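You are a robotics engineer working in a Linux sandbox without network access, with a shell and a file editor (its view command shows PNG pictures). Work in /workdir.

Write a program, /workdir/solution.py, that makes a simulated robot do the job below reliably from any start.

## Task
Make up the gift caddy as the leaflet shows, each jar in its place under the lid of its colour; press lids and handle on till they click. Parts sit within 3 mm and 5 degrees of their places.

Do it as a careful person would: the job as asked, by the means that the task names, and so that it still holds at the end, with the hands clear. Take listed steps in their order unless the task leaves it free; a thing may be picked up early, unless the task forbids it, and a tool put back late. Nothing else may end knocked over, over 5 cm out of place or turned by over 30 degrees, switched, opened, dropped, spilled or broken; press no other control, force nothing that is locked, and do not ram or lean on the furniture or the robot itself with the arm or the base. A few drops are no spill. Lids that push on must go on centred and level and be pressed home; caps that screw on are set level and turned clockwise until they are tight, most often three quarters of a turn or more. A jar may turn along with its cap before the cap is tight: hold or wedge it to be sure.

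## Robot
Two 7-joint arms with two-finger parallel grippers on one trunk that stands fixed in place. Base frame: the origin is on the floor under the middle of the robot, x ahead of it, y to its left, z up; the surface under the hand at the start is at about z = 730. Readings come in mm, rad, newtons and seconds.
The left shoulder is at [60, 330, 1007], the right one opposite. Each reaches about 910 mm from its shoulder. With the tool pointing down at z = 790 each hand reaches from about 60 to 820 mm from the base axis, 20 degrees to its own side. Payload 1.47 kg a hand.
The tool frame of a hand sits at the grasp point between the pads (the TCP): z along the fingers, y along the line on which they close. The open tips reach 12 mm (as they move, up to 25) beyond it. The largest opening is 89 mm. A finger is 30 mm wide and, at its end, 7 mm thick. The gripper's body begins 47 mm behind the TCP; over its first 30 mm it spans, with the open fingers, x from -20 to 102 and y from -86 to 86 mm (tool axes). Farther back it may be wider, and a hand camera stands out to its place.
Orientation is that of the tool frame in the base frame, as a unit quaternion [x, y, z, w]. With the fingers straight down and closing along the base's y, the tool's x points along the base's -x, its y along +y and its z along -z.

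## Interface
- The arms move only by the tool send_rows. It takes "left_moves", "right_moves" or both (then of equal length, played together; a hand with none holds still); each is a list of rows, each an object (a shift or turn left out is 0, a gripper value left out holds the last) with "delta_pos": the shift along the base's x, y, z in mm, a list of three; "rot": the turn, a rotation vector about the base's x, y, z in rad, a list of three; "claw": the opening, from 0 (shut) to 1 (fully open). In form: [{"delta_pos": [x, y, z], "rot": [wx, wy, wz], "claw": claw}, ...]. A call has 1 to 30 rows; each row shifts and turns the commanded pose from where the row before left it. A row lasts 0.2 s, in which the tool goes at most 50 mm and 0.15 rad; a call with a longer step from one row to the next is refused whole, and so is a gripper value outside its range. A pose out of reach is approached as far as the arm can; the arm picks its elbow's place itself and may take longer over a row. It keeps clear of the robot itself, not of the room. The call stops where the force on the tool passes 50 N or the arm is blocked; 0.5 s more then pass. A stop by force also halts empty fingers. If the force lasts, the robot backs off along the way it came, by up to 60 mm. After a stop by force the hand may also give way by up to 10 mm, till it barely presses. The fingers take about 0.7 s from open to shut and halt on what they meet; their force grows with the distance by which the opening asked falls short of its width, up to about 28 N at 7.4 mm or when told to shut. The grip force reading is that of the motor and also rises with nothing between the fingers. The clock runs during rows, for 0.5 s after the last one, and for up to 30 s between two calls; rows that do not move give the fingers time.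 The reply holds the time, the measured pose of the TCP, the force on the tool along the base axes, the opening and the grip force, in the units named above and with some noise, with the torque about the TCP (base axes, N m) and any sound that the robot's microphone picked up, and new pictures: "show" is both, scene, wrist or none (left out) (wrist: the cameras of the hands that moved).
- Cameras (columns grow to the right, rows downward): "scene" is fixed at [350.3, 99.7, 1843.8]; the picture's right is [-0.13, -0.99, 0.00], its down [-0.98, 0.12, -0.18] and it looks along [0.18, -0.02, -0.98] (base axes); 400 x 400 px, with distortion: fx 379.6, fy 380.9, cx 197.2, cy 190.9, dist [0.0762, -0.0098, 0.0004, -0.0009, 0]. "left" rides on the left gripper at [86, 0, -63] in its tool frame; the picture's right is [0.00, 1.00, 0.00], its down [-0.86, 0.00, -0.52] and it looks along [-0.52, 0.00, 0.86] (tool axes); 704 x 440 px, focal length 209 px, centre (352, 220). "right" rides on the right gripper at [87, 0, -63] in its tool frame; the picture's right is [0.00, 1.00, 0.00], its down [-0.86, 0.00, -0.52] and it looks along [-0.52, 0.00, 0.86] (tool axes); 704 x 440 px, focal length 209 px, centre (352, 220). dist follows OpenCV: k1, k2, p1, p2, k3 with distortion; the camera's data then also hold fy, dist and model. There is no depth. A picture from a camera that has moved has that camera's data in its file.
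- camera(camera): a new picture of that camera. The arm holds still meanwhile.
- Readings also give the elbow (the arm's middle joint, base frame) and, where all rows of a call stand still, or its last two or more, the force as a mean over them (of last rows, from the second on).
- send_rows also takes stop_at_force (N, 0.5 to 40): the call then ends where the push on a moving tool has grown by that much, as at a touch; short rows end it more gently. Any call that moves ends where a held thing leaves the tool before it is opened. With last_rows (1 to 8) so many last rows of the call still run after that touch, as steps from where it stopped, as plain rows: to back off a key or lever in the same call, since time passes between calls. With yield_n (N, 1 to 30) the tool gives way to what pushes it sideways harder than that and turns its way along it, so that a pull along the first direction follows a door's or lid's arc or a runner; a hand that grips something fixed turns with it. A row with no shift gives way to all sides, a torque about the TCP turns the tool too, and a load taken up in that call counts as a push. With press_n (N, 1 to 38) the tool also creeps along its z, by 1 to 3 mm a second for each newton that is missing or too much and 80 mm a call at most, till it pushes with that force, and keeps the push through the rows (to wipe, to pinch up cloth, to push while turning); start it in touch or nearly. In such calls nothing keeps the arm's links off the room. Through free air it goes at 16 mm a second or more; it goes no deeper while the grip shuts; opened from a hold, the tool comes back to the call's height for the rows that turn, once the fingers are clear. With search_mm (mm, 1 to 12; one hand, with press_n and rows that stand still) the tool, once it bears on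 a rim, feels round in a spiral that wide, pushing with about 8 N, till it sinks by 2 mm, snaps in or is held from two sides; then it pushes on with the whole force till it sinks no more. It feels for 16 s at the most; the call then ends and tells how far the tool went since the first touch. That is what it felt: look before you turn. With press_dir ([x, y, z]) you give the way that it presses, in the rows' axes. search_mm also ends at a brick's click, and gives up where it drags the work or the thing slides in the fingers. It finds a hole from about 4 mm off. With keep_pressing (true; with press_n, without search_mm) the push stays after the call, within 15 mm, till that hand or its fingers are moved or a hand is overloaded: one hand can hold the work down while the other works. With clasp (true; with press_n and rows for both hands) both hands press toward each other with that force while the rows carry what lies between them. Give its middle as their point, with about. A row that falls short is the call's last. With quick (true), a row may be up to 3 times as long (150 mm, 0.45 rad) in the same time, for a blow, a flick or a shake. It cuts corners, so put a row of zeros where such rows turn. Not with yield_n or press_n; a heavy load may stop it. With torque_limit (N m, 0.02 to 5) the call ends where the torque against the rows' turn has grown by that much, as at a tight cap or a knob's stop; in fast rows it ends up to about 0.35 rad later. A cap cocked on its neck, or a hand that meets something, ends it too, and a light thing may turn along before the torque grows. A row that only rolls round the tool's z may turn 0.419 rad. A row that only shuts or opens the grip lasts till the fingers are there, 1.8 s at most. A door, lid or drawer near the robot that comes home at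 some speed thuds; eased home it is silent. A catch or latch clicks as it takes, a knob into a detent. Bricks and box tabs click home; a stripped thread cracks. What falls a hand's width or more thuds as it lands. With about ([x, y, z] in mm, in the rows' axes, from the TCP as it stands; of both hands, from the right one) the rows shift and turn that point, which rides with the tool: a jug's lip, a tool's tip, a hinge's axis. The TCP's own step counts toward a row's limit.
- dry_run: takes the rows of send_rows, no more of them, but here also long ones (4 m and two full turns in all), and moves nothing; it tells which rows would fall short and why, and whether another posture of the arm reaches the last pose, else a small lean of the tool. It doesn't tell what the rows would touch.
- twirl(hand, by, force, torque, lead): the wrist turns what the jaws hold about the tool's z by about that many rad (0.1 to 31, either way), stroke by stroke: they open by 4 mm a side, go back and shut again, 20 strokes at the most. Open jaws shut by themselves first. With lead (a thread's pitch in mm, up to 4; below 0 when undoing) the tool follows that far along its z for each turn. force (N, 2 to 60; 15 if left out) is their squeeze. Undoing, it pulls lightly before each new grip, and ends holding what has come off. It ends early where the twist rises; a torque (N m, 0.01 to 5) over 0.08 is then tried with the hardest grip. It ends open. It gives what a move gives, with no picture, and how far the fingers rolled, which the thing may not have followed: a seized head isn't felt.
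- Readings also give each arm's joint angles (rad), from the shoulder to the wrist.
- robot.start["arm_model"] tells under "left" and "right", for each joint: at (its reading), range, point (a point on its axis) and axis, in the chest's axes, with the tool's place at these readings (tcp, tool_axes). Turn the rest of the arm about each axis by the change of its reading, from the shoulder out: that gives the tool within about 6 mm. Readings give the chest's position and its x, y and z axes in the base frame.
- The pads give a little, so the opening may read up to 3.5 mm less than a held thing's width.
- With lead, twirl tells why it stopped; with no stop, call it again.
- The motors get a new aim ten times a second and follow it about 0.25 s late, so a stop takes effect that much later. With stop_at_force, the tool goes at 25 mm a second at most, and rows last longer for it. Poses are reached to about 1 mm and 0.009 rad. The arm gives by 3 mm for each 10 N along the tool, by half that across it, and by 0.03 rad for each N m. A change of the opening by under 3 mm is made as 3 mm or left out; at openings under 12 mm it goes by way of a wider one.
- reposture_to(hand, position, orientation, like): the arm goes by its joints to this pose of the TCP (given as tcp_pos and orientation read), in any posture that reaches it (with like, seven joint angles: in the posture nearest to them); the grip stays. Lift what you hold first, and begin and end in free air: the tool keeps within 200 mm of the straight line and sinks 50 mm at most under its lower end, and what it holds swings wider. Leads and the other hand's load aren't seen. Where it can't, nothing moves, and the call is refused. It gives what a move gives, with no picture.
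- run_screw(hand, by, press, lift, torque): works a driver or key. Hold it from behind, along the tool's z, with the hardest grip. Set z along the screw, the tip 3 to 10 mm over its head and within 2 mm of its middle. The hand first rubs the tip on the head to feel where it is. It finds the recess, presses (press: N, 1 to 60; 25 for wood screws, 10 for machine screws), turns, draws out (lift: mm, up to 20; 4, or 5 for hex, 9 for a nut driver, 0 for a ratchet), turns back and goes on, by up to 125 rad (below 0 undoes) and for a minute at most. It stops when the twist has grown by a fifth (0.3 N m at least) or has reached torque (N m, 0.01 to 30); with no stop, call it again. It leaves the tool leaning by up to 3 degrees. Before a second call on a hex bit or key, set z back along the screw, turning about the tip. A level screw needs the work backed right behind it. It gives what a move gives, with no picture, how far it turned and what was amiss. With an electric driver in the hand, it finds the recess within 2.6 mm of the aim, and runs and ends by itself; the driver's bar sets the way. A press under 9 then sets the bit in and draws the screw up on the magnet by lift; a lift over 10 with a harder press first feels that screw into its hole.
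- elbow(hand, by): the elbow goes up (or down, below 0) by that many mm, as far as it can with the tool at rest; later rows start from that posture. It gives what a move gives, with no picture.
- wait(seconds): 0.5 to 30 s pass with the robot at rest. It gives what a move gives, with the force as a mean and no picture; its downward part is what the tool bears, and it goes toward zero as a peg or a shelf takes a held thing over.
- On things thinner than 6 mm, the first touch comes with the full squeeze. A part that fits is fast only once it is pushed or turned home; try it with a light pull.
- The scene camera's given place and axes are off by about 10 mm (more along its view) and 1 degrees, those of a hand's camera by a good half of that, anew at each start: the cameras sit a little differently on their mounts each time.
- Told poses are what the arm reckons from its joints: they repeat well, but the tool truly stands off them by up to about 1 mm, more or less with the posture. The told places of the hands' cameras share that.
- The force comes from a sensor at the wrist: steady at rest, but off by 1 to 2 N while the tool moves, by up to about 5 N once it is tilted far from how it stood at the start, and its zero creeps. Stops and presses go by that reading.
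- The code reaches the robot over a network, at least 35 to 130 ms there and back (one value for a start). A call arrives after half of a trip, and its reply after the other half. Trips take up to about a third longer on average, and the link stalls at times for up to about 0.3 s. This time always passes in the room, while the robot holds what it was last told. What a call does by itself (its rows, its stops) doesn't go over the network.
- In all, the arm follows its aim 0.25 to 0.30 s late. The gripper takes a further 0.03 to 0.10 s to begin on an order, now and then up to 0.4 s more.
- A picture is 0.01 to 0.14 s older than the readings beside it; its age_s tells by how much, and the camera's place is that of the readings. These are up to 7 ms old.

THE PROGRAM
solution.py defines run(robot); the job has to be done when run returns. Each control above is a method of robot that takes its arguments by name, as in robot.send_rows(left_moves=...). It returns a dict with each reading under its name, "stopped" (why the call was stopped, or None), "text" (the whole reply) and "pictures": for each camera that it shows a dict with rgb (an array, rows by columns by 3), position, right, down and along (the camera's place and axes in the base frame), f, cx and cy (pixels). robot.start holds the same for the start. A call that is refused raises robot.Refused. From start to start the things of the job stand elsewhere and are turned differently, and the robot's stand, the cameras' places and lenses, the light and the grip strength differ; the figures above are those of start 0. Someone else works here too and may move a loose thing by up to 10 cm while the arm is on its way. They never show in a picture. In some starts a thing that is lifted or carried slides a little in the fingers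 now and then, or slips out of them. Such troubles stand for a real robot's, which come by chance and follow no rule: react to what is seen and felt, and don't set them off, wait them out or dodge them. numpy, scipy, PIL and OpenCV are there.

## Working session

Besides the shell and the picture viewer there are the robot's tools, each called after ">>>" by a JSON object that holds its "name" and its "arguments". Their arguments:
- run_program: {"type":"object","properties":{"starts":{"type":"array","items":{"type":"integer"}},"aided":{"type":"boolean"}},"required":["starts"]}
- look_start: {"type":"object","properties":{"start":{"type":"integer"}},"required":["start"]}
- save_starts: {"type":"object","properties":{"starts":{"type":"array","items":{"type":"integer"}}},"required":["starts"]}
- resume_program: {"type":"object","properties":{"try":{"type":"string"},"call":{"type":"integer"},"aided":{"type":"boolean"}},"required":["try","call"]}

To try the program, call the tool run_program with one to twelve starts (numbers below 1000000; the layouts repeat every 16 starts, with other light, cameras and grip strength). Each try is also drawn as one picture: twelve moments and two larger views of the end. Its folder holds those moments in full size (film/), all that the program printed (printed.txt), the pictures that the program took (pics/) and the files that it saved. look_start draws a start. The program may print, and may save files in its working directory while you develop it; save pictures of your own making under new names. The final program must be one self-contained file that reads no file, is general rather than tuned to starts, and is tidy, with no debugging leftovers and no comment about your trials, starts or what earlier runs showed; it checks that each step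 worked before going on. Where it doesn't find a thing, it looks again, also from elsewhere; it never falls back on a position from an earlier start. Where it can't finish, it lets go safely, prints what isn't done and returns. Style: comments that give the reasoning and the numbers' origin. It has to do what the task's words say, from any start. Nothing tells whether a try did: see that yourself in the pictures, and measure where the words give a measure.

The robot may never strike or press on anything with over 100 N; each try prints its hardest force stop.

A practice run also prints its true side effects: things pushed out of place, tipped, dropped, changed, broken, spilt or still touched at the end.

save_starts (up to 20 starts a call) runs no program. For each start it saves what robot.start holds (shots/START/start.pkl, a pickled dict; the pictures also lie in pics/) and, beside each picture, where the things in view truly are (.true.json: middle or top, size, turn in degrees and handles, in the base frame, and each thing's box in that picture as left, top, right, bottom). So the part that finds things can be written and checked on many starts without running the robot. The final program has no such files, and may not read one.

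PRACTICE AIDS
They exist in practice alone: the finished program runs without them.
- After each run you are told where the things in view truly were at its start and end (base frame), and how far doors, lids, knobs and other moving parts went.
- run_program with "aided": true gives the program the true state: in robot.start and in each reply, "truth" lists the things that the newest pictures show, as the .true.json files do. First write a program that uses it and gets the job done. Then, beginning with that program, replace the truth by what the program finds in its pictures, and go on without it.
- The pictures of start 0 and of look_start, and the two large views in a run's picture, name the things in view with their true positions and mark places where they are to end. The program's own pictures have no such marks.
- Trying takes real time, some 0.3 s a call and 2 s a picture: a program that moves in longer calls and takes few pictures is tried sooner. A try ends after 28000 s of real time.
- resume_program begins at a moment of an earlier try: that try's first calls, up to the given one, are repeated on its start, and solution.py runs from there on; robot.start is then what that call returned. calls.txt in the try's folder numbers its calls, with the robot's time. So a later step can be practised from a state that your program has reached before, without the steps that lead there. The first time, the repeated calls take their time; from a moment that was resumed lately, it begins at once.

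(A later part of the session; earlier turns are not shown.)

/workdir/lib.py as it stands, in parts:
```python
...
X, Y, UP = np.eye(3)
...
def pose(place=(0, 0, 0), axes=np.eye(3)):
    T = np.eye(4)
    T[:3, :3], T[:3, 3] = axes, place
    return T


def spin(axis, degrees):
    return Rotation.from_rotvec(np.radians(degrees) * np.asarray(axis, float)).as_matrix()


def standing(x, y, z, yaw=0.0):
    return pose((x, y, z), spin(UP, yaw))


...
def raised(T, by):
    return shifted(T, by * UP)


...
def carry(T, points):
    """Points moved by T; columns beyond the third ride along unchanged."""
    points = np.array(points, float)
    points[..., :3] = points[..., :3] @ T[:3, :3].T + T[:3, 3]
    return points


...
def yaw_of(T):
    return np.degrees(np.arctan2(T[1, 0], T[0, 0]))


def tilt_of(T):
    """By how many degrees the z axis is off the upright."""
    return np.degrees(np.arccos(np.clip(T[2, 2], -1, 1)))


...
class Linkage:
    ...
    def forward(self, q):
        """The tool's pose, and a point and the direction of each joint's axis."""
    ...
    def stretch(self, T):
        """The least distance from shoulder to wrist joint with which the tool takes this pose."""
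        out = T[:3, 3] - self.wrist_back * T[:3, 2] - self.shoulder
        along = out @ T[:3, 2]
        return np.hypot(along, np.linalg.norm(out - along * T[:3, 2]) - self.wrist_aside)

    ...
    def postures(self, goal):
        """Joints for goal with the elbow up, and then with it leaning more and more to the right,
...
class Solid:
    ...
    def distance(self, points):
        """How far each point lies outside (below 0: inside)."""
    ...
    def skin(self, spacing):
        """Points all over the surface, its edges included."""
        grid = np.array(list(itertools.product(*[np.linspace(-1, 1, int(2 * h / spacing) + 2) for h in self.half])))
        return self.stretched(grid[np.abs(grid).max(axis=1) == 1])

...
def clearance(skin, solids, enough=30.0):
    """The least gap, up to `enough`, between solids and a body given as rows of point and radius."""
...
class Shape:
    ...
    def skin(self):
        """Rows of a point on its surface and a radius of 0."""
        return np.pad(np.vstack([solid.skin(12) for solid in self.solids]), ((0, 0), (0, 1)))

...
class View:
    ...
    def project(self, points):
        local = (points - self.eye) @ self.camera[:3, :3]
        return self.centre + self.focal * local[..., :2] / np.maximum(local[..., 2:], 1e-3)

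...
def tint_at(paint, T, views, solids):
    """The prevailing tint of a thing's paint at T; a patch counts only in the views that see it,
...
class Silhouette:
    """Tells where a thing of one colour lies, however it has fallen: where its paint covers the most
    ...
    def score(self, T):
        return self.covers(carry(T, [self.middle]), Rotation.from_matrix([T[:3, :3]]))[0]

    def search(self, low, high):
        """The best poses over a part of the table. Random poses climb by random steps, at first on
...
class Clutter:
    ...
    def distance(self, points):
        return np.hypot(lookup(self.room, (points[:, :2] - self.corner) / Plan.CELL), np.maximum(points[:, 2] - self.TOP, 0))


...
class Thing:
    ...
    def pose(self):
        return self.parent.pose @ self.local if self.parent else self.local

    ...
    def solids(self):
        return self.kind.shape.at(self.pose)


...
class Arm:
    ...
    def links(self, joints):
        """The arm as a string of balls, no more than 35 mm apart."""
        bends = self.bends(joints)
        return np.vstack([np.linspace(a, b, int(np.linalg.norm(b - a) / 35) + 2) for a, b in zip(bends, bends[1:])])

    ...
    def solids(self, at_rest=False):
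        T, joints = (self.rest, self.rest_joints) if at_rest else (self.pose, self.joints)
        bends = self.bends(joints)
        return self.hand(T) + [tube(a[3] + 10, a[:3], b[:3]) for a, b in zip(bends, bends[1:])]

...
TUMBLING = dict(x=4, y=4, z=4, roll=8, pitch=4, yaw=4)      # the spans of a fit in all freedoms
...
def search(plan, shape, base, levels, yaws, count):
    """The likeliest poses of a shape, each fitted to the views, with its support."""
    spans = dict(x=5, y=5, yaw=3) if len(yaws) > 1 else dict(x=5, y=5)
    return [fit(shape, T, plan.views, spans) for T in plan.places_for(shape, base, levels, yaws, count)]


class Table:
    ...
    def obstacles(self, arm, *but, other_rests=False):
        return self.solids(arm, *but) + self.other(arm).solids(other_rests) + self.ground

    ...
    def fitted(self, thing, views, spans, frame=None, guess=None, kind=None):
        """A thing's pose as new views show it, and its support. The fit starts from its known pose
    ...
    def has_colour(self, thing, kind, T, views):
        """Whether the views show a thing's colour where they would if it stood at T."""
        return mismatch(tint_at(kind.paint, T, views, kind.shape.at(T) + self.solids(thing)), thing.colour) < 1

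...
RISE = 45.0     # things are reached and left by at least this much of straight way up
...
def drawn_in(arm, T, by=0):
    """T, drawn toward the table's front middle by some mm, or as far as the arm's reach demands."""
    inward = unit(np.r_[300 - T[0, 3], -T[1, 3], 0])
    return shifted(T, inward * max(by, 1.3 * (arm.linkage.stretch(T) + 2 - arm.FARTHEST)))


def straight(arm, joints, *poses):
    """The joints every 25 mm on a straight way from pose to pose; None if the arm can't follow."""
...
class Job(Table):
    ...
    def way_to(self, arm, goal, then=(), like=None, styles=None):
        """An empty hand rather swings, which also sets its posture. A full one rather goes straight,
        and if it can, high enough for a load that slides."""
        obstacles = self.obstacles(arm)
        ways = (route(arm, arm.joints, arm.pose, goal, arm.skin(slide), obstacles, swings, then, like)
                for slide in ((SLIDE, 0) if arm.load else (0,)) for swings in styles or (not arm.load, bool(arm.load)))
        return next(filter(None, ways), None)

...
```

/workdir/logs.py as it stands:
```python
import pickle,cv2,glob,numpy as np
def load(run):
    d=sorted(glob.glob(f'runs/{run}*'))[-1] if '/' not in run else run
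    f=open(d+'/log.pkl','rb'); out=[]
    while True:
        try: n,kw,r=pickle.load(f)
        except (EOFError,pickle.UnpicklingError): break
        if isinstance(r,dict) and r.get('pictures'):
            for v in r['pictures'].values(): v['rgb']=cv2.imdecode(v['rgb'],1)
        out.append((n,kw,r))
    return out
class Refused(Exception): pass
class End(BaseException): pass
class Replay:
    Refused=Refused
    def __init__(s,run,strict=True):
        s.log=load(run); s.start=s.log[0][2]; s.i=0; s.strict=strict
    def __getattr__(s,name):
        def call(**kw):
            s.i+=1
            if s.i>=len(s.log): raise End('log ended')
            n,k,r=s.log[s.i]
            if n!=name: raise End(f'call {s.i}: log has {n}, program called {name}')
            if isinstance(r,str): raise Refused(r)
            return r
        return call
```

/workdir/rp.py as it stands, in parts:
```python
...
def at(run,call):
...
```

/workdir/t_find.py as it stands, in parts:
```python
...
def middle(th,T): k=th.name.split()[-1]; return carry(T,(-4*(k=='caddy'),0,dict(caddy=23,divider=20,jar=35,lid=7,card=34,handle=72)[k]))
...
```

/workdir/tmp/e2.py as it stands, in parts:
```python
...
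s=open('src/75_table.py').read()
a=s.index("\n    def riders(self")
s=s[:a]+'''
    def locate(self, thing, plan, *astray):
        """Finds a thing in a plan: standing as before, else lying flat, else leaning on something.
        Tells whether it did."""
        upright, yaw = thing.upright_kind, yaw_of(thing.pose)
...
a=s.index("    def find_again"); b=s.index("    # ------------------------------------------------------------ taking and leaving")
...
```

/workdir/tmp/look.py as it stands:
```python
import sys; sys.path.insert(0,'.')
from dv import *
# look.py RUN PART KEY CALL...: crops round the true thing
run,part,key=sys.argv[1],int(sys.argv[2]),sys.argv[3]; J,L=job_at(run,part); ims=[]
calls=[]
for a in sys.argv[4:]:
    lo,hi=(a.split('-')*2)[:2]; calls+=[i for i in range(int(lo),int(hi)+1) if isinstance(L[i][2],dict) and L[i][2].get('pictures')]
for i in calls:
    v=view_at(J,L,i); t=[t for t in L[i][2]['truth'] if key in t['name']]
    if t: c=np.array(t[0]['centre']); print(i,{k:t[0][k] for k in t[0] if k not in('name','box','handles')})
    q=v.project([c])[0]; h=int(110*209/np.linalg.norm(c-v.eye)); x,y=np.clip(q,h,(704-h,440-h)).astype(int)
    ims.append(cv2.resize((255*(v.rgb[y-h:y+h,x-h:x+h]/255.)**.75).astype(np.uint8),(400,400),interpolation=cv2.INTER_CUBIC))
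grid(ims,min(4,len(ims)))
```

```bash
cd /workdir && awk '$1>=50 && $1<=145' runs/027_start30/dbg.txt | grep -v -E "candidate|scores|merits" | cut -c1-175;  awk '$1>=266 && $1<=312' runs/027_start19/dbg.txt | grep -v -E "candidate|scores" | cut -c1-220 | head -32; (OMP_NUM_THREADS=1 python rp.py 027_start18 179 > /dev/null 2>&1 &)
```

```text
 53   129   fit long divider: 0.72 [ 1.4 -1.1  0. ] [-0.  -0.  -0.1]  ERR [-0.6 -1.6  1.2]
 55   133   gripped 37.2 [ 0.5  0.  -2.1] [-0.2  0.3  0.6]
 57   140 long divider: right cost 21.8 tilt 46 x -13 yaw 120 -> 75 [ 0.3  0.5  0.   1.4  0.8  1.4 -1.9]
 60   145   fit long divider: 0.85 [ 1.3  3.3  0.6] [ 0.1 -0.6 -0.3]  ERR [ 0.1  1.  -0.3]
 60   145 long divider: right cost 21.8 tilt 46 x -13 yaw 120 -> 75 [ 0.3  0.5  0.   1.4  0.8  1.4 -1.9]
 64   151   fit long divider: 0.86 [ 0. -1.  0.] [-0.   0.   0.1]  ERR [ 0.1 -0.  -0.3]
 68   158    [stop] stopped in row 7 (left hand): the arm was blocked; the commanded pose is now the measured one
 69   161    [stop] stopped in row 4 (left hand): the arm was blocked; the commanded pose is now the measured one
 69   161 TROUBLE the left hand didn't get there: stopped in row 4 (left hand): the arm was blocked; the commanded pose is now the measured one
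 72   167 long divider: left cost 14.4 tilt 0 x 0 yaw -60 -> -105 [ 0.5  0.   0.   2.  -0.   1.1 -0.5]
 74   170    [stop] stopped (right hand): the held thing left the tool; the commanded pose is now the measured one
 74   170 TROUBLE the right hand didn't get there: stopped (right hand): the held thing left the tool; the commanded pose is now the measured one
 76   174 long divider: left cost 14.4 tilt 0 x 0 yaw -60 -> -105 [ 0.5  0.   0.   2.   0.   1.1 -0.5]
 82   183   fit long divider: 0.09 [-1.4 -0.2 -1.8] [ 2.2 -0.   1.9]  ERR [-31.3   9.2 163.8]
 82   183 long divider: left cost 14.4 tilt 0 x 0 yaw -60 -> -105 [ 0.5  0.   0.   2.  -0.   1.1 -0.5]
 86   191   fit long divider: 0.11 [ 0.9  8.7  0. ] [ 0.  -0.   0.3]  ERR [-73.6  96.1 209.5]
 86   191 TROUBLE the long divider has been moved
 86   191 find again long divider
102   240 found long divider 91 [440. -59. 734.]  ERR [-0.4 -0.8  2. ]
102   240 long divider: right cost 20.4 tilt 46 x -13 yaw 0 -> 75 [ 0.7 -0.1  0.1  2.3 -1.1  0.6  1.7]
102   240 long divider: left cost 14.9 tilt 0 x 0 yaw 0 -> 75 [ 0.7  0.2  0.   1.8  0.   1.2  0.7]
102   240 long divider: left cost 18.9 tilt 1 x -42 yaw -33 -> -30 [ 0.7  0.6  0.   1.8  0.   0.8  0.1]
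106   257   fit long divider: 0.65 [ 0.3 -0.1  0. ] [ 0.  -0.  -0.1]  ERR [-0.1 -0.8  2. ]
108   261   no grip 0.0 None [-0.7 -0.2  0.7]
110   263 TROUBLE the fingers missed the long divider
110   263 long divider: right cost 20.4 tilt 46 x -13 yaw 0 -> 75 [ 0.7 -0.1  0.1  2.3 -1.1  0.6  1.7]
110   263 long divider: left cost 14.9 tilt 0 x 0 yaw 0 -> 75 [ 0.7  0.2  0.   1.8  0.   1.2  0.7]
110   263 long divider: left cost 18.9 tilt 1 x -42 yaw -33 -> -30 [ 0.7  0.6  0.   1.8  0.   0.8  0.1]
112   266   fit long divider: 0.42 [ 4.1  4.4  0. ] [ 0.   0.   0.5]  ERR [-1.3 -2.3  2. ]
114   270   no grip 0.0 None [-0.2  0.9  0.9]
116   274 TROUBLE the fingers missed the long divider
116   274 long divider: right cost 20.4 tilt 46 x -13 yaw 0 -> 75 [ 0.7 -0.1  0.1  2.3 -1.1  0.6  1.7]
116   274 long divider: left cost 14.9 tilt 0 x 0 yaw 0 -> 75 [ 0.7  0.2  0.   1.8  0.   1.2  0.7]
116   274 long divider: left cost 18.9 tilt 1 x -42 yaw -33 -> -30 [ 0.7  0.6  0.   1.8  0.   0.8  0.1]
118   277   fit long divider: 0.11 [-4.3 -2.5  0. ] [ 0.  -0.   0.3]  ERR [-13.6 -19.8   2. ]
118   277 TROUBLE the long divider has been moved
118   277 find again long divider
125   293 found long divider 91 [452. -37. 733.]  ERR [-0.2 -0.3  0.9]
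125   293 long divider: right cost 20.4 tilt 46 x -13 yaw 0 -> 75 [ 0.7 -0.1  0.1  2.3 -1.1  0.6  1.7]
125   293 long divider: left cost 14.9 tilt 0 x 0 yaw 0 -> 75 [ 0.7  0.2  0.   1.8  0.   1.2  0.7]
125   293 long divider: left cost 19.4 tilt 1 x -42 yaw -36 -> -30 [ 0.7  0.6  0.   1.8  0.   0.8  0.1]
129   312   fit long divider: 0.70 [-0.4 -0.5  0. ] [-0.   0.  -0.1]  ERR [-0.6 -0.8  0.9]
131   316    [stop] stopped in row 1 (left hand): the force on the tool passed its limit at 50 N (the readings are from after the stop); the commanded pose is now the mea
131   316   no grip 0.0 stopped in row 1 (left hand): the force on the tool passed its limit at 50 N (the readings are from after the stop); the commanded pose is now the meas
133   318 TROUBLE the fingers missed the long divider
133   318 long divider: right cost 20.4 tilt 46 x -13 yaw 0 -> 75 [ 0.7 -0.1  0.1  2.3 -1.1  0.6  1.7]
133   318 long divider: left cost 14.9 tilt 0 x 0 yaw 0 -> 75 [ 0.7  0.2  0.   1.8  0.   1.2  0.7]
133   318 long divider: left cost 19.4 tilt 1 x -42 yaw -36 -> -30 [ 0.7  0.6  0.   1.8  0.   0.8  0.1]
135   322   fit long divider: 0.74 [ 0.2  0.3  0. ] [-0.  -0.  -0.2]  ERR [-1.3 -0.6  0.9]
137   326   no grip 0.0 None [-0.8  1.4 -0.2]
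139   328 TROUBLE the fingers missed the long divider
139   328 long divider: right cost 20.4 tilt 46 x -13 yaw 0 -> 75 [ 0.7 -0.1  0.1  2.3 -1.1  0.6  1.7]
139   328 long divider: left cost 14.9 tilt 0 x 0 yaw 0 -> 75 [ 0.7  0.2  0.   1.8  0.   1.2  0.7]
139   328 long divider: left cost 19.4 tilt 1 x -42 yaw -36 -> -30 [ 0.7  0.6  0.   1.8  0.   0.8  0.1]
143   333   fit long divider: 0.40 [-2.5 -3.2  0. ] [ 0.  0. -2.]  ERR [ 0.8  1.8  0.9]
143   333 TROUBLE the long divider has been moved
143   333 RESULT FAIL long divider the long divider has been moved
144   336 first short divider: left cost 14.0 tilt 0 x -26 yaw -90 -> -15 [ 0.4  0.4  0.   1.9 -0.   0.8 -1.1]
267   693   gripped 16.0 [-0.3  0.   0.3] [ 0.4  0.2 -0.1]
270   697    DROPPED handle 1 40.9
270   697 TROUBLE the handle slipped out of the fingers
270   697 find again handle
277   714   merits handle [0.57]
277   714 found handle 0 [ 660. -290.  734.]
277   714 handle: right cost 33.3 tilt 45 x -38 yaw -0 -> 89 [-0.1  0.2  0.4  2.3  1.3 -0.3 -1.2]
280   720   fit handle: 0.84 [-0.1 -0.1  0. ] [ 0.   0.  -0.1]  ERR [-0.5 -0.2 -1. ]
282   724   gripped 16.0 [-0.4 -0.   0.2] [-0.1  0.   0.3]
285   728    REFUSED reposture_to it found no way there; nothing moved
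285   728 TROUBLE the right hand has no clear way
288   732    REFUSED reposture_to it found no way there; nothing moved
288   732 TROUBLE the right hand has no clear way
291   737    REFUSED reposture_to it found no way there; nothing moved
291   737 TROUBLE the right hand has no clear way
294   741    REFUSED reposture_to it found no way there; nothing moved
294   741 TROUBLE the right hand has no clear way
297   746    REFUSED reposture_to it found no way there; nothing moved
297   746 TROUBLE the right hand has no clear way
300   751    REFUSED reposture_to it found no way there; nothing moved
300   751 TROUBLE the right hand has no clear way
301   753 TROUBLE the handle can't be brought to its place
302   757 TROUBLE the handle can't be brought to its place
303   759 TROUBLE the handle can't be brought to its place
303   759 RESULT FAIL handle the handle can't be brought to its place
307   782   lowered [ 0.7 -0.6 -3.2] [-0.4  0.   2.6] False
311   788 cpu 167
```

```bash
cd /workdir && cat src/40_hand.py; cat > tmp/calls.py <<'E'
import sys; sys.path.insert(0,'.')
import logs,glob,numpy as np
np.set_printoptions(precision=1,suppress=True,linewidth=200)
d=sorted(glob.glob(f'runs/{sys.argv[1]}*'))[-1]; L=logs.load(d); key=sys.argv[4] if len(sys.argv)>4 else None
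for i in range(int(sys.argv[2]),int(sys.argv[3])+1):
    n,kw,r=L[i]; s='left' if 'left_moves' in kw or kw.get('hand')=='left' else 'right'; rows=kw.get(s+'_moves',[])
    what=f"{len(rows)}r {np.sum([x.get('delta_pos',[0,0,0]) for x in rows],axis=0)} {[round(x['claw']*89) for x in rows if 'claw' in x]} g{kw.get('stop_at_force','')}" if rows else n[:6]+str(np.array(kw.get('position',0)))
    if not isinstance(r,dict): print(i,s[0],what,r); continue
    t=[(t['centre'],t['yaw'],t.get('tilt')) for t in r.get('truth') or [] if key and key in t['name']]
    print(i,s[0],what,np.array(r[s+'_tcp_pos']),np.array(r[s+'_force']),r[s+'_opening'],(r['stopped'] or '')[8:50],*t)
E
python tmp/calls.py 027_start30 105 114 'long div'; python tmp/calls.py 027_start30 129 132 'long div'; python tmp/calls.py 027_start30 64 69 'long div'; python tmp/look.py 027_start30 0 'long div' 106 112 60 64
```

```text
# ---------------------------------------------------------------- the hand (tool frame)

WIDE_OPEN = 88.8
PAD_WIDTH = 30.0


def tip_length(opening):
    """How far the tips reach beyond the TCP: they swing on 55 mm links, from 12 mm to 25 mm."""
    return np.sqrt(55 ** 2 - (opening / 2 - 8.9) ** 2) - 29.8


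def fingers(opening):
    """Each finger as boxes: its 7 mm end, its shank, and the links that flare out behind it."""
    tip, inner = tip_length(opening), opening / 2
    steps = ((0, 12, 7), (12, 42, 14), (42, 60, 30), (60, 85, 45))   # from, to behind the tip; thickness
    return [box((-15, 15), (side * inner, side * (inner + thick)), (tip - back, tip - front))
            for side in (1, -1) for front, back, thick in steps]


HAND_BODY = [
    box((-26, 32), (-55, 55), (-90, -44)),       # housing, front part
    box((-38, 40), (-48, 48), (-190, -90)),      # housing, back part and flange
    box((-58, -33), (-19, 19), (-121, -81)),     # cable box
]
HAND_CAMERA = box((40, 114), (-46, 46), (-102, -60))
CAMERA_AT = np.array([86.0, 0, -64])


@functools.cache
def hand_skin(opening):
    """Rows of a point on the hand and the radius that it stands for: the finger ends are known
    closely, the rest only to some 4 mm."""
    parts = fingers(opening)
    fine, coarse = parts[:2] + parts[4:6], parts[2:4] + parts[6:] + HAND_BODY + [HAND_CAMERA]
    return np.vstack([np.c_[points, np.full(len(points), radius)]
                      for solids, spacing, radius in ((fine, 8, 0), (coarse, 16, 4))
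                      for points in (solid.skin(spacing) for solid in solids)])


def pinch(x, level, yaw, tilt, width):
    """The tool's pose, in a thing's frame, for taking it from above at x. The fingers' lowest
    corner is at the given level, and the more they lean, the nearer that corner they touch."""
    axes, slant = tool_axes(yaw, tilt), np.sin(np.radians(tilt))
    aside = np.clip(18 * slant, -7, 7)
    return pose((x, 0, level + PAD_WIDTH / 2 * abs(slant) - aside * slant) - axes @ (-aside, 0, tip_length(width)), axes)


def fingertips_on(point, axes):
    """The tool's pose in which the shut fingers touch a point from above; if they lean, with a corner."""
    return pose(point - axes @ (np.clip(-100 * axes[2, 0], -13, 13), 0, tip_length(0)), axes)


# The outline of the open fingers' ends as the hand's own camera sees it. Their edges are rounded,
# so it lies a little inside the boxes above.
FINGER_OUTLINE = Shape([], [edge for s in (1, -1) for edge in (
    line((-11, s * 45.8, 12.2), (11, s * 45.8, 12.2), spacing=1),
    line((-15, s * 44.85, 7), (-15, s * 44.85, -20), spacing=1),
    line((15, s * 47.5, 10.2), (15, s * 50, 10.2), spacing=0.3),
    line((15, s * 52.1, 8), (15, s * 52.1, 2), spacing=0.5))])
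105 l repost[486.3 -65.  803.5] [486.5 -65.3 803.5] [-0.3 -0.2  0.4] 52.8  ([451.0, -42.0, 732.0], 147.0, 90)
106 l 2r [0 0 0] [] g [486.5 -65.4 803.9] [0.3 0.1 0.4] 52.8  ([451.0, -42.0, 732.0], 147.0, 90)
107 l 11r [ -0.3  -0.3 -47.9] [] g4 [486.5 -65.6 756.3] [0.2 0.1 0.2] 52.8  ([451.0, -42.0, 732.0], 147.0, 90)
108 l 1r [0 0 0] [0] g [486.9 -65.5 757.8] [0.2 0.5 2.7] 0.0  ([450.0, -43.0, 732.0], 145.0, 90)
109 l 1r [0 0 0] [53] g [485.8 -66.  756.2] [-0.2  0.2  0. ] 52.8  ([456.0, -36.0, 732.0], 148.0, 90)
110 l 2r [ 0.7  0.6 47.7] [] g [486.8 -64.7 804.3] [0.  0.1 0.2] 52.8  ([456.0, -36.0, 732.0], 148.0, 90)
111 l repost[486.6 -65.1 803.5] [487.1 -64.8 804.2] [0. 0. 0.] 52.8  ([456.0, -36.0, 732.0], 148.0, 90)
112 l 2r [0 0 0] [] g [487.1 -64.8 804.1] [-0.1  0.1  0.1] 52.8  ([456.0, -36.0, 732.0], 148.0, 90)
113 l 11r [  3.2   4.  -48.1] [] g4 [490.3 -61.8 756.4] [0.  0.2 0.1] 52.8  ([456.0, -36.0, 732.0], 148.0, 90)
114 l 1r [0 0 0] [0] g [490.5 -61.7 757.6] [0.5 0.3 2.7] 0.0  ([450.0, -43.0, 732.0], 144.0, 90)
129 l 2r [0 0 0] [] g [498.  -46.8 800.8] [-0.3  0.   0.3] 52.8  ([464.0, -21.0, 732.0], 144.0, 90)
130 l 10r [ -0.4   0.4 -46. ] [] g4 [498.3 -46.3 756. ] [-0.1 -0.1 -0.2] 52.8  ([464.0, -21.0, 732.0], 144.0, 90)
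131 l 1r [0 0 0] [0] g [499.  -46.5 758. ] [0.  0.1 0.2] 0.0 in row 1 (left hand): the force on the too ([464.0, -21.0, 732.0], 144.0, 90)
132 l 1r [0 0 0] [53] g [499.4 -46.6 758.6] [-0.1 -0.1  0. ] 52.8  ([465.0, -21.0, 732.0], 144.0, 90)
64 r 2r [0 0 0] [] g [548.3  31.3 994.6] [ 0.3  0.1 -0.2] 28.1  ([542.0, 42.0, 921.0], -60.0, 0)
65 r 10r [  0.   -0.5 -45.8] [] g4 [548.   30.8 948.1] [0.2 0.  0. ] 28.1  ([542.0, 42.0, 921.0], -60.0, 0)
66 r 1r [0 0 0] [0] g [547.9  30.9 948. ] [0.1 0.1 0.2] 4.2  ([542.0, 42.0, 921.0], -60.0, 0)
67 l 1r [0 0 0] [53] g [574.6 -41.9 914.3] [-0.1  0.5 -0.1] 53.2  ([542.0, 42.0, 921.0], -60.0, 0)
68 l 7r [-68.8 -39.8 -42.2] [] g [523.4 -69.9 888.8] [0.2 0.6 0. ] 53.2 in row 7 (left hand): the arm was blocked; ([542.0, 42.0, 921.0], -60.0, 0)
69 l 5r [-124.1   38.8    0. ] [] g [487.5 -58.6 889.1] [-0.8  1.  -0.1] 53.2 in row 4 (left hand): the arm was blocked; ([542.0, 42.0, 921.0], -60.0, 0)
106 {'centre': [451.0, -42.0, 732.0], 'size': [210.0, 4.0, 40.0], 'yaw': 147.0, 'tilt': 90, 'foot_top_z': [730.0, 734.0]}
112 {'centre': [456.0, -36.0, 732.0], 'size': [210.0, 4.0, 40.0], 'yaw': 148.0, 'tilt': 90, 'foot_top_z': [730.0, 734.0]}
60 {'centre': [542.0, 42.0, 921.0], 'size': [210.0, 4.0, 40.0], 'yaw': -60.0, 'tilt': 0, 'foot_top_z': [900.0, 942.0]}
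64 {'centre': [542.0, 42.0, 921.0], 'size': [210.0, 4.0, 40.0], 'yaw': -60.0, 'tilt': 0, 'foot_top_z': [900.0, 942.0]}
```

View /workdir/v/a.png

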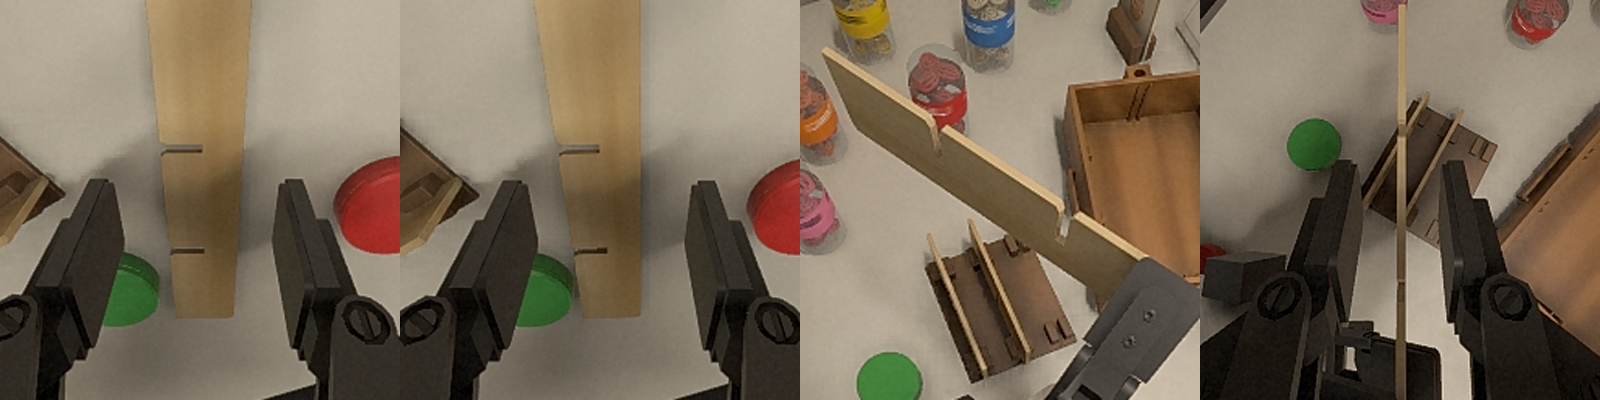

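```bash
cd /workdir && python tmp/calls.py 027_start19 280 311 'handle' | cut -c1-170; cat src/10_geometry.py | sed -n 20,100p; cat src/20_kinematics.py;  awk '$1>=261 && $1<=266' runs/027_start19/dbg.txt | grep "cost"
```

```text
280 r 2r [0 0 0] [] g [ 621.5 -289.7  923.9] [ 1.4  0.3 -0.9] 49.6  ([660.0, -290.0, 807.0], 0.0, 0)
281 r 9r [  0.1  -0.3 -45. ] [] g4 [ 621.8 -290.5  879.3] [ 1.4  0.2 -0.6] 49.6  ([660.0, -290.0, 807.0], 0.0, 0)
282 r 1r [0 0 0] [0] g [ 621.8 -290.4  879.3] [ 1.3  0.3 -0.6] 16.0  ([660.0, -290.0, 807.0], 0.0, 0)
283 r 3r [-0.  -0.1 15. ] [] g20 [ 621.7 -290.3  893.8] [ 1.6  0.3 -1.1] 16.0  ([660.0, -290.0, 821.0], 0.0, 0)
284 r 4r [-44.5  40.2  75. ] [] g [ 577.4 -251.   968.9] [ 1.7  0.  -1.2] 16.0  ([616.0, -251.0, 896.0], 0.0, 0)
285 r repost[654.4  50.  968.8] REFUSED it found no way there; nothing moved
286 r 3r [ 0.  0. 25.] [] g10 [ 577.2 -249.9  994.7] [ 1.5  0.3 -0.9] 16.0  ([616.0, -250.0, 922.0], 0.0, 0)
287 r 3r [-44.6  40.2   0. ] [] g [ 532.4 -209.7  994. ] [ 1.5  0.4 -1. ] 16.0  ([571.0, -210.0, 921.0], 0.0, 0)
288 r repost[654.4  50.  973.3] REFUSED it found no way there; nothing moved
289 r 3r [ 0.  0. 25.] [] g10 [ 532.7 -209.9 1019.1] [ 1.7  0.3 -0.9] 16.0  ([571.0, -210.0, 946.0], 0.0, 0)
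290 r 3r [-44.6  40.2   0. ] [] g [ 488.1 -169.9 1019.4] [ 1.5  0.4 -0.8] 16.0  ([527.0, -170.0, 946.0], 0.0, 0)
291 r repost[654.4  50.  973.3] REFUSED it found no way there; nothing moved
292 r 3r [ 0.  0. 25.] [] g10 [ 488.1 -169.2 1043.6] [ 1.5  0.5 -1.3] 16.0  ([527.0, -169.0, 971.0], 0.0, 0)
293 r 3r [-44.6  40.1   0. ] [] g [ 443.1 -129.9 1043.9] [ 1.8  0.  -0.9] 16.0  ([482.0, -130.0, 971.0], 0.0, 0)
294 r repost[654.4  50.  973.3] REFUSED it found no way there; nothing moved
295 r 3r [ 0.  0. 25.] [] g10 [ 443.3 -129.6 1068.3] [ 1.7  0.4 -1.1] 16.0  ([482.0, -130.0, 996.0], 0.0, 0)
296 r 5r [-96.4  87.2   0. ] [] g [ 346.7  -42.3 1069. ] [ 1.7  0.1 -1.2] 16.0  ([385.0, -43.0, 996.0], 0.0, 0)
297 r repost[585.1  40.2 973.3] REFUSED it found no way there; nothing moved
298 r 3r [ 0.  0. 25.] [] g10 [ 346.8  -42.1 1093.7] [ 1.7  0.2 -1. ] 16.0  ([385.0, -42.0, 1021.0], 0.0, 0)
299 r 5r [-96.6  86.9   0. ] [] g [ 250.    45.2 1093.1] [ 1.9  0.7 -1. ] 16.0  ([288.0, 45.0, 1021.0], 0.0, 0)
300 r repost[585.1  40.2 973.3] REFUSED it found no way there; nothing moved
301 r 3r [ 0.  0. 25.] [] g10 [ 250.6   44.3 1118.9] [ 1.4  0.3 -1.2] 16.0  ([289.0, 44.0, 1046.0], 0.0, 0)
302 r 3r [ 0.  0. 25.] [] g10 [ 250.1   44.6 1142.8] [ 1.6  0.2 -1.2] 16.0  ([288.0, 45.0, 1070.0], 0.0, 0)
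303 r 3r [ 0.  0. 25.] [] g10 [ 250.6   44.7 1167.9] [ 1.7  0.1 -1.3] 16.0  ([289.0, 45.0, 1095.0], 0.0, 0)
304 r 30r [ -0.    0.  -89.1] [] g4 [ 250.1   45.2 1078.3] [ 1.4  0.4 -1. ] 16.0  ([289.0, 45.0, 1006.0], 0.0, 0)
305 r 30r [ -0.    0.  -89.1] [] g4 [250.4  44.6 987.8] [ 1.3  0.2 -1.1] 16.0  ([289.0, 45.0, 915.0], 0.0, 0)
306 r 30r [ -0.    0.  -89.1] [] g4 [250.4  44.7 897.9] [ 1.8  0.4 -0.9] 16.0  ([289.0, 45.0, 825.0], 0.0, 0)
307 r 9r [ -0.    0.  -26.7] [] g4 [249.7  44.4 871.7] [1.  0.3 1.7] 16.0  ([295.0, 45.0, 802.0], 0.0, 6)
308 r 1r [0 0 0] [40] g [250.6  44.1 871. ] [ 1.6  0.4 -0.5] 40.1  ([276.0, 45.0, 708.0], -1.0, 47)
309 r 3r [-0.  -0.3 45. ] [] g [250.2  44.  916.2] [ 1.6  0.4 -0.7] 40.1  ([275.0, 45.0, 708.0], -1.0, 47)
310 r repost[ 350. -320.  980.] [ 350.3 -320.1  980.1] [0.9 0.6 0.3] 40.1  ([249.0, 45.0, 675.0], -3.0, 55)
    T[:3, :3], T[:3, 3] = axes, place
    return T


def spin(axis, degrees):
    return Rotation.from_rotvec(np.radians(degrees) * np.asarray(axis, float)).as_matrix()


def standing(x, y, z, yaw=0.0):
    return pose((x, y, z), spin(UP, yaw))


def shifted(T, by):
    return pose(T[:3, 3] + by, T[:3, :3])


def raised(T, by):
    return shifted(T, by * UP)


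def backed(T, by):
    """A tool's pose drawn back between its pads: straight up if they stand upright, and the more
    along the fingers the flatter they lie."""
    up = UP - T[2, 1] * T[:3, 1]
    return shifted(T, by * unit(up - (1 - np.linalg.norm(up)) * T[:3, 2]))


def swung(axis, degrees, pivot):
    """A turn about an axis through the pivot."""
    R = spin(axis, degrees)
    return pose(pivot - R @ pivot, R)


def carry(T, points):
    """Points moved by T; columns beyond the third ride along unchanged."""
    points = np.array(points, float)
    points[..., :3] = points[..., :3] @ T[:3, :3].T + T[:3, 3]
    return points


def turn_between(A, B):
    """The rotation vector (base axes, rad) that takes A's axes to B's."""
    return Rotation.from_matrix(B[:3, :3] @ A[:3, :3].T).as_rotvec()


def between(A, B, share):
    turn = Rotation.from_rotvec(share * turn_between(A, B)).as_matrix()
    return pose(A[:3, 3] + share * (B[:3, 3] - A[:3, 3]), turn @ A[:3, :3])


def steps_between(A, B, length):
    """How many steps lead from A to B if each goes at most that many mm, or 3 mrad for each mm."""
    return int(max(np.linalg.norm(B[:3, 3] - A[:3, 3]), np.linalg.norm(turn_between(A, B)) / 0.003) / length) + 1


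def yaw_of(T):
    return np.degrees(np.arctan2(T[1, 0], T[0, 0]))


def tilt_of(T):
    """By how many degrees the z axis is off the upright."""
    return np.degrees(np.arccos(np.clip(T[2, 2], -1, 1)))


def wrapped(degrees):
    return (degrees + 180) % 360 - 180


def unit(v):
    return v / (np.linalg.norm(v, axis=-1, keepdims=True) + 1e-12)


def tool_axes(yaw, tilt, roll=0):
    """Fingers down with the camera toward yaw; tilt leans the tips that way, roll sideways."""
    return spin(UP, yaw) @ spin(Y, -tilt) @ spin(X, 180 + roll)


# ---------------------------------------------------------------- arm kinematics

class Linkage:
    """The joints of one arm, from the model that the robot tells at the start."""

    def __init__(self, start, side):
        model = start["arm_model"][side]
        chest = pose(start["chest position"], np.array(start["chest axes"]).T)
        self.zero, self.limits = np.array(model["at"]), np.array(model["range"])
        self.points = carry(chest, model["point"])
        self.axes = unit(np.array(model["axis"]) @ chest[:3, :3].T)
        self.tool = chest @ pose(model["tcp"], np.array(model["tool_axes"]).T)
        self.shoulder = self.points[0]
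        # The wrist joint sits behind the TCP and to one side of the tool's axis.
        wrist = carry(inverse(self.tool), self.points[5])
        self.wrist_back, self.wrist_aside = -wrist[2], np.hypot(wrist[0], wrist[1])
        # How far to the left the elbow may go; until the room is known, no farther than the shoulders.
        self.leftmost = abs(self.shoulder[1]) - 5

    def forward(self, q):
        """The tool's pose, and a point and the direction of each joint's axis."""
        turns = Rotation.from_rotvec(self.axes * (q - self.zero)[:, None]).as_matrix()
        R, t = np.eye(3), np.zeros(3)
        points, axes = np.empty((7, 3)), np.empty((7, 3))
        for i, turn in enumerate(turns):
            points[i], axes[i] = R @ self.points[i] + t, R @ self.axes[i]
            R = R @ turn
            t = points[i] - R @ self.points[i]
        return pose(t, R) @ self.tool, points, axes

    def stretch(self, T):
        """The least distance from shoulder to wrist joint with which the tool takes this pose."""
        out = T[:3, 3] - self.wrist_back * T[:3, 2] - self.shoulder
        along = out @ T[:3, 2]
        return np.hypot(along, np.linalg.norm(out - along * T[:3, 2]) - self.wrist_aside)

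    def follow(self, q, goal, elbow_normal=None):
        """Joints for goal by least joint motion from q, as the robot follows rows; None if there
        are none. With elbow_normal the elbow is also brought into the plane across that."""
        for _ in range(40):
            T, points, axes = self.forward(q)
            # Lengths in metres, so that they weigh about as much as the angles.
            J = np.vstack([np.cross(axes, T[:3, 3] - points).T / 1000, axes.T])
            miss = np.r_[(goal[:3, 3] - T[:3, 3]) / 1000, turn_between(T, goal)]
            arrived = np.linalg.norm(miss) < 5e-4
            if elbow_normal is not None:
                swing = np.cross(axes, points[3] - points) @ elbow_normal * (np.arange(7) < 3)
                J = np.vstack([J, swing / 1000])
                miss = np.r_[miss, (self.shoulder - points[3]) @ elbow_normal / 1000]
            if arrived and np.linalg.norm(miss) < 2e-3:
                inside = (q > self.limits[:, 0] + 0.05) & (q < self.limits[:, 1] - 0.05)
                return q if inside.all() else None
            step = J.T @ np.linalg.solve(J @ J.T + 1e-5 * np.eye(len(J)), miss)
            q = q + step * min(1, 0.4 / np.abs(step).max())
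        return None

    def postures(self, goal):
        """Joints for goal with the elbow up, and then with it leaning more and more to the right,
        away from the wall along the table's left side."""
        out = goal[:3, 3] - self.wrist_back * goal[:3, 2] - self.shoulder
        bearing = np.degrees(np.arctan2(out[1], out[0]))
        roll = wrapped(np.degrees(np.arctan2(goal[0, 1], -goal[1, 1])) - bearing)
        sense = np.sign(self.axes[0, 2])
        guess = np.array([sense * np.radians(bearing), 0.4, 0, 1.8, 0, 1.0, -sense * np.radians(roll)])
        for lean in (0, 8, 16, 26, 38):
            q = self.follow(guess, goal, spin(unit(out), lean) @ unit(np.cross(UP, out)))
            # If it leans, it leans well over: from a nearly upright upper arm it would swing wildly.
            if q is not None and self.forward(q)[1][3, 1] < self.leftmost and (lean == 0 or abs(q[1]) > 0.55):
                if abs(q[2]) > np.pi / 2:
                    # Half a turn of joints 1 and 3 with joint 2 mirrored is the same posture, off the limits.
                    q[:3] = q[0] - np.pi * np.sign(q[0]), -q[1], q[2] - np.pi * np.sign(q[2])
                yield q

    def leaned(self, q, degrees):
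        """The tool's pose and the joints after the whole arm has rolled to the right about its shoulder."""
        T, points, _ = self.forward(q)
        roll = swung(X, degrees, self.shoulder)
        normal = unit(np.cross(points[3] - self.shoulder, points[5] - self.shoulder))
        return roll @ T, self.follow(q, roll @ T, roll[:3, :3] @ normal)
262   684 handle: right cost 33.3 tilt 45 x -38 yaw -0 -> 89 [-0.1  0.2  0.4  2.3  1.3 -0.3 -1.1]Traceback (most recent call last):
  File "/workdir/tmp/calls.py", line 10, in <module>
    print(i,s[0],what,np.array(r[s+'_tcp_pos']),np.array(r[s+'_force']),r[s+'_opening'],(r['stopped'] or '')[8:50],*t)
                               ~^^^^^^^^^^^^^^
KeyError: 'right_tcp_pos'
```

```bash
cd /workdir && ls tmp/at_027* ; cat > tmp/q.py <<'E'
import sys; sys.path.insert(0,'.')
import rp
from dv import *
J,L=rp.at('027_start18',179); a=J.arms[0]
for b in J.arms: print(b.pose[:3,3],tilt_of(b.pose),yaw_of(b.pose),b.joints,b.load)
O=J.obstacles(a); print(clearance(a.links(a.joints),O),clearance(carry(a.pose,a.skin()),O))
print(J.dividers[0].pose, J.way_to(a,a.rest))
print(straight(a,a.joints,a.pose,raised(a.pose,45)) is None, a.linkage.stretch(a.pose), a.linkage.limits.T)
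E
python tmp/q.py; python tmp/calls.py 027_start18 170 181 | cut -c1-150
```

```text
replay: call 108: log has send_rows, program called reposture_to
[445.3 -26.8 875.3] 137.1738955266456 23.396068751687057 [ 2.2  0.7 -1.3  2.2 -0.1  0.6  1.5] None
[ 349.7 -320.1  979.7] 170.01321818702564 -0.13618962015473468 [ 0.  -0.8  0.   2.7 -0.   1.1  0. ] None
30.0 30.0
[[  0.1  -1.   -0.  702.7]
 [  1.    0.1  -0.   59.2]
 [  0.   -0.    1.  775.1]
 [  0.    0.    0.    1. ]] None
False 407.7592429979047 [[-3.1 -2.  -3.1 -0.1 -3.1 -1.7 -3.1]
 [ 3.1  2.1  3.1  3.2  3.1  3.1  3.1]]
170 l repost[501.2 104.1 985.4] [500.9 103.9 984.9] [ 0.2 -0.1 -0.1] 88.4 
171 l 3r [  0.3   0.2 -53.9] [] g [501.  104.  931.1] [0.3 0.4 0.1] 88.4 
172 l 2r [0 0 0] [] g [501.4 104.4 931.6] [0.2 0.1 0. ] 88.4 
173 l repost[574.8 226.1 890.5] [575.5 226.  890.9] [ 0.1 -0.5 -0.2] 88.4 
174 l 2r [ -0.7   0.1 -15.4] [] g [574.5 226.6 875.6] [ 0.3 -0.4 -0.1] 88.4 
175 l 2r [0 0 0] [] g [574.4 226.5 875.3] [ 0.2 -0.3 -0.3] 88.4 
176 l 2r [ 0.  0. 30.] [] g [573.4 225.9 904.9] [ 0.3 -0.6 -0.4] 88.4 
177 l repost[445.2 -27.  905.3] [445.3 -27.5 905.5] [ 0.3  0.2 -0.1] 88.4 
178 l 2r [ -0.1   0.5 -30. ] [] g [445.6 -26.5 875. ] [-0.1  0.1 -0.3] 88.4 
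179 l 2r [0 0 0] [] g [445.3 -26.8 875.3] [0.3 0.2 0.1] 88.4 
180 r repost[ 350. -320.  980.] [ 350.1 -319.7  980.1] [-0.4  0.2 -0.2] 20.0 
181 r repost[ 350. -320.  980.] [ 350.1 -319.7  980.1] [-0.3  0.1 -0.3] 20.0 ls: cannot access 'tmp/at_027*': No such file or directory
```

```bash
cd /workdir && cat > tmp/q.py <<'E'
import sys; sys.path.insert(0,'.')
import rp
from dv import *
J,L=rp.at('027_start18',179); a=J.arms[0]
O=J.obstacles(a); skin=a.skin(); goal=a.rest; start=a.pose
for inset,rise in itertools.product((0,60,130),(0,50,100,200)):
    level=min(start[2,3],goal[2,3])+rise
    up,down=([raised(T,min(RISE,h)),drawn_in(a,raised(T,h),inset)] for T in (start,goal) for h in [max(0,level-T[2,3])])
    l=straight(a,a.joints,start,up[0]); r=l and straight(a,l[-1],*up)
    s=f'{inset} {rise} {bool(l)} {bool(r)}'
    if r:
        c=straight(a,r[-1],up[1],down[1]); s+=f' straight {bool(c)}'
        for end in a.linkage.postures(down[1]):
            way=list(np.linspace(r[-1],end,30)); s+=f' | gap {min(clearance(carry(a.linkage.forward(q)[0],skin),O) for q in way):.0f} room {min(clearance(a.links(q),O) for q in way):.0f}'
    print(s)
print(a.linkage.leftmost, a.rest_joints, [ (type(o).__name__, o.T[:3,3].round(), round(min(clearance(a.links(q),[o]) for q in way))) for o in O if min(clearance(a.links(q),[o]) for q in way)<5])
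E
python tmp/q.py
```

```text
0 0 True True straight False | gap 2 room -17 | gap -0 room -8 | gap -3 room -1 | gap -5 room 1
0 50 True True straight False | gap 18 room -23 | gap 21 room -14 | gap 21 room -8 | gap 22 room -6
0 100 True True straight False | gap 30 room -28 | gap 30 room -19 | gap 30 room -14 | gap 30 room -13
0 200 True True straight False | gap 30 room -35 | gap 30 room -28 | gap 30 room -23 | gap 30 room -23
60 0 True True straight False | gap -4 room -12 | gap -2 room -10
60 50 True True straight False | gap 16 room -19 | gap 15 room -18
60 100 True True straight False | gap 16 room -25 | gap 22 room -24
60 200 True True straight False | gap 30 room -37 | gap 30 room -32 | gap 30 room -31
130 0 True True straight False | gap 9 room -11
130 50 True True straight False | gap 23 room -17
130 100 True True straight False | gap 30 room -21
130 200 True False
326.0 [-0.1 -0.8  0.2  2.7  0.1  1.1 -0.1] [('Solid', array([ 500.,  637., 1000.]), -21)]
```

```bash
cd /workdir && cat > tmp/q.py <<'E'
import sys; sys.path.insert(0,'.')
from t_find import *
for case in ('027_start23_049','027_start19_051','027_start19_120','027_start23_207'):
    J,V,th,c=load(f'tmp/cases/{case}.pkl'); print(case,[(t['centre'],t['yaw'],t['tilt']) for t in c['truth']])
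    lib.dbg=lambda *a,**k:None
    mid=min(c['truth'],key=lambda t:t['centre'][2] if 0 else -abs(t['tilt'])-t['centre'][2])['centre']
    o=Silhouette(th.kind.paint,th.colour,V,J.solids(th)); G=o.search(np.array(mid[:2])-250,np.array(mid[:2])+250)
    T=G[0]; print(' best',middle(th,T),tilt_of(T))
    T,s=J.fitted(th,V,TUMBLING,T@pose(20*UP),T,th.kind); 
    pts=carry(T,th.kind.shape.skin[:,:3]); gaps=np.min([so.distance(pts) for so in J.solids(th)],axis=0)
    print(' fit',middle(th,T),tilt_of(T),s,'gaps',np.median(gaps),gaps.min(),pts[:,2].min()-730,'col',J.has_colour(th,th.kind,T,V),tint_at(th.kind.paint,T,V,th.kind.shape.at(T)+J.solids(th)))
E
python tmp/q.py
```

```text
027_start23_049 [([653.0, 67.0, 778.0], -93.0, 12)]
 best [562.4 239.7 883.7] 97.69832308462414
 fit [565.7 237.7 880.8] 96.77315534702123 0.18518153391512945 gaps 82.3227941573866 -7.934613351152734 46.52722494084571 col False (0.054911591516703745+0.039054397858505494j)
027_start19_051 [([637.0, 87.0, 770.0], -91.0, 0)]
 best [644.6  86.5 754.2] 28.11886492554655
 fit [638.4  86.6 753.4] 35.74508545243699 0.4201840687601203 gaps 3.5240989166417673 -2.942901729600645 1.0997537801151793 col True (0.22555154344654613+0.1484450427311578j)
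027_start19_120 [([510.0, 80.0, 754.0], -90.0, 0), ([553.0, 84.0, 761.0], -87.0, 7)]
 best [629.6 122.1 779.6] 167.86095233263148
 fit [628.7 123.9 776.2] 161.42097105153601 0.4923881133837701 gaps 16.210853889045623 11.495438221524816 26.58901814542571 col True (0.3344412629012002+0.23542011690983056j)
027_start23_207 [([510.0, 76.0, 754.0], -90.0, 0), ([691.0, 106.0, 762.0], 167.0, 82)]
 best [636.   87.8 807. ] 146.13992353621504
 fit [632.2  88.3 804.7] 152.77931901983922 0.3538496411269183 gaps 20.459831776982227 -0.37790678797216315 52.50632856481138 col True (0.30726319523007545+0.21660311239318422j)
```

```bash
cd /workdir && cat > tmp/q.py <<'E'
import sys; sys.path.insert(0,'.')
from t_find import *
ims=[]
for case,G in (('027_start23_049',pose((654.6,63,759.2),spin(UP,-93)@spin(Y,-12))),('027_start19_051',standing(637,87,750,-91))):
    J,V,th,c=load(f'tmp/cases/{case}.pkl')
    lib.dbg=lambda *a,**k:None
    T,s=J.fitted(th,V,TUMBLING,G@pose(20*UP),G,th.kind); 
    pts=carry(T,th.kind.shape.skin[:,:3]); gaps=np.min([so.distance(pts) for so in J.solids(th)],axis=0); t=tint_at(th.kind.paint,T,V,th.kind.shape.at(T)+J.solids(th))
    print(' fit',middle(th,T),tilt_of(T),s,'gaps',np.median(gaps),gaps.min(),pts[:,2].min()-730,'col',np.degrees(np.angle(t)),abs(t))
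    o=Silhouette(th.kind.paint,th.colour,V,J.solids(th)); print(o.score(T),[o.score(g) for g in o.search(T[:2,3]-250,T[:2,3]+250)[:2]])
    for v,m in zip(V,o.maps):
        q=v.project([T[:3,3]])[0]; h=110; x,y=np.clip(q,h,(704-h,440-h)).astype(int); im=v.rgb.copy(); im2=im.copy(); im2[m[...,0]>0]=(0,255,255)
        ims+=[cv2.resize(np.vstack([im[y-h:y+h,x-h:x+h],im2[y-h:y+h,x-h:x+h]]),(260,520))]
cv2.imwrite('v/a.png',np.hstack(ims)[...,::-1])
E
python tmp/q.py
```

```text
 fit [654.8  67.4 778.7] 12.396657102648895 0.8925879422370124 gaps 21.734916980571967 0.5904877475356893 6.59048774753569 col 30.21895571157106 0.5427359598468038
0.05374185492987943 [np.float64(1.2433538119591077), np.float64(0.7248005470855461)]
 fit [637.3  86.4 770.6] 0.38464925848047604 0.8776563750333028 gaps 6.3745765232066365 0.27427373833074853 19.924609345481258 col 36.6249404608709 0.3623359015509368
0.12525102620458323 [np.float64(0.14167349875047128), np.float64(0.1416653312790846)]
```

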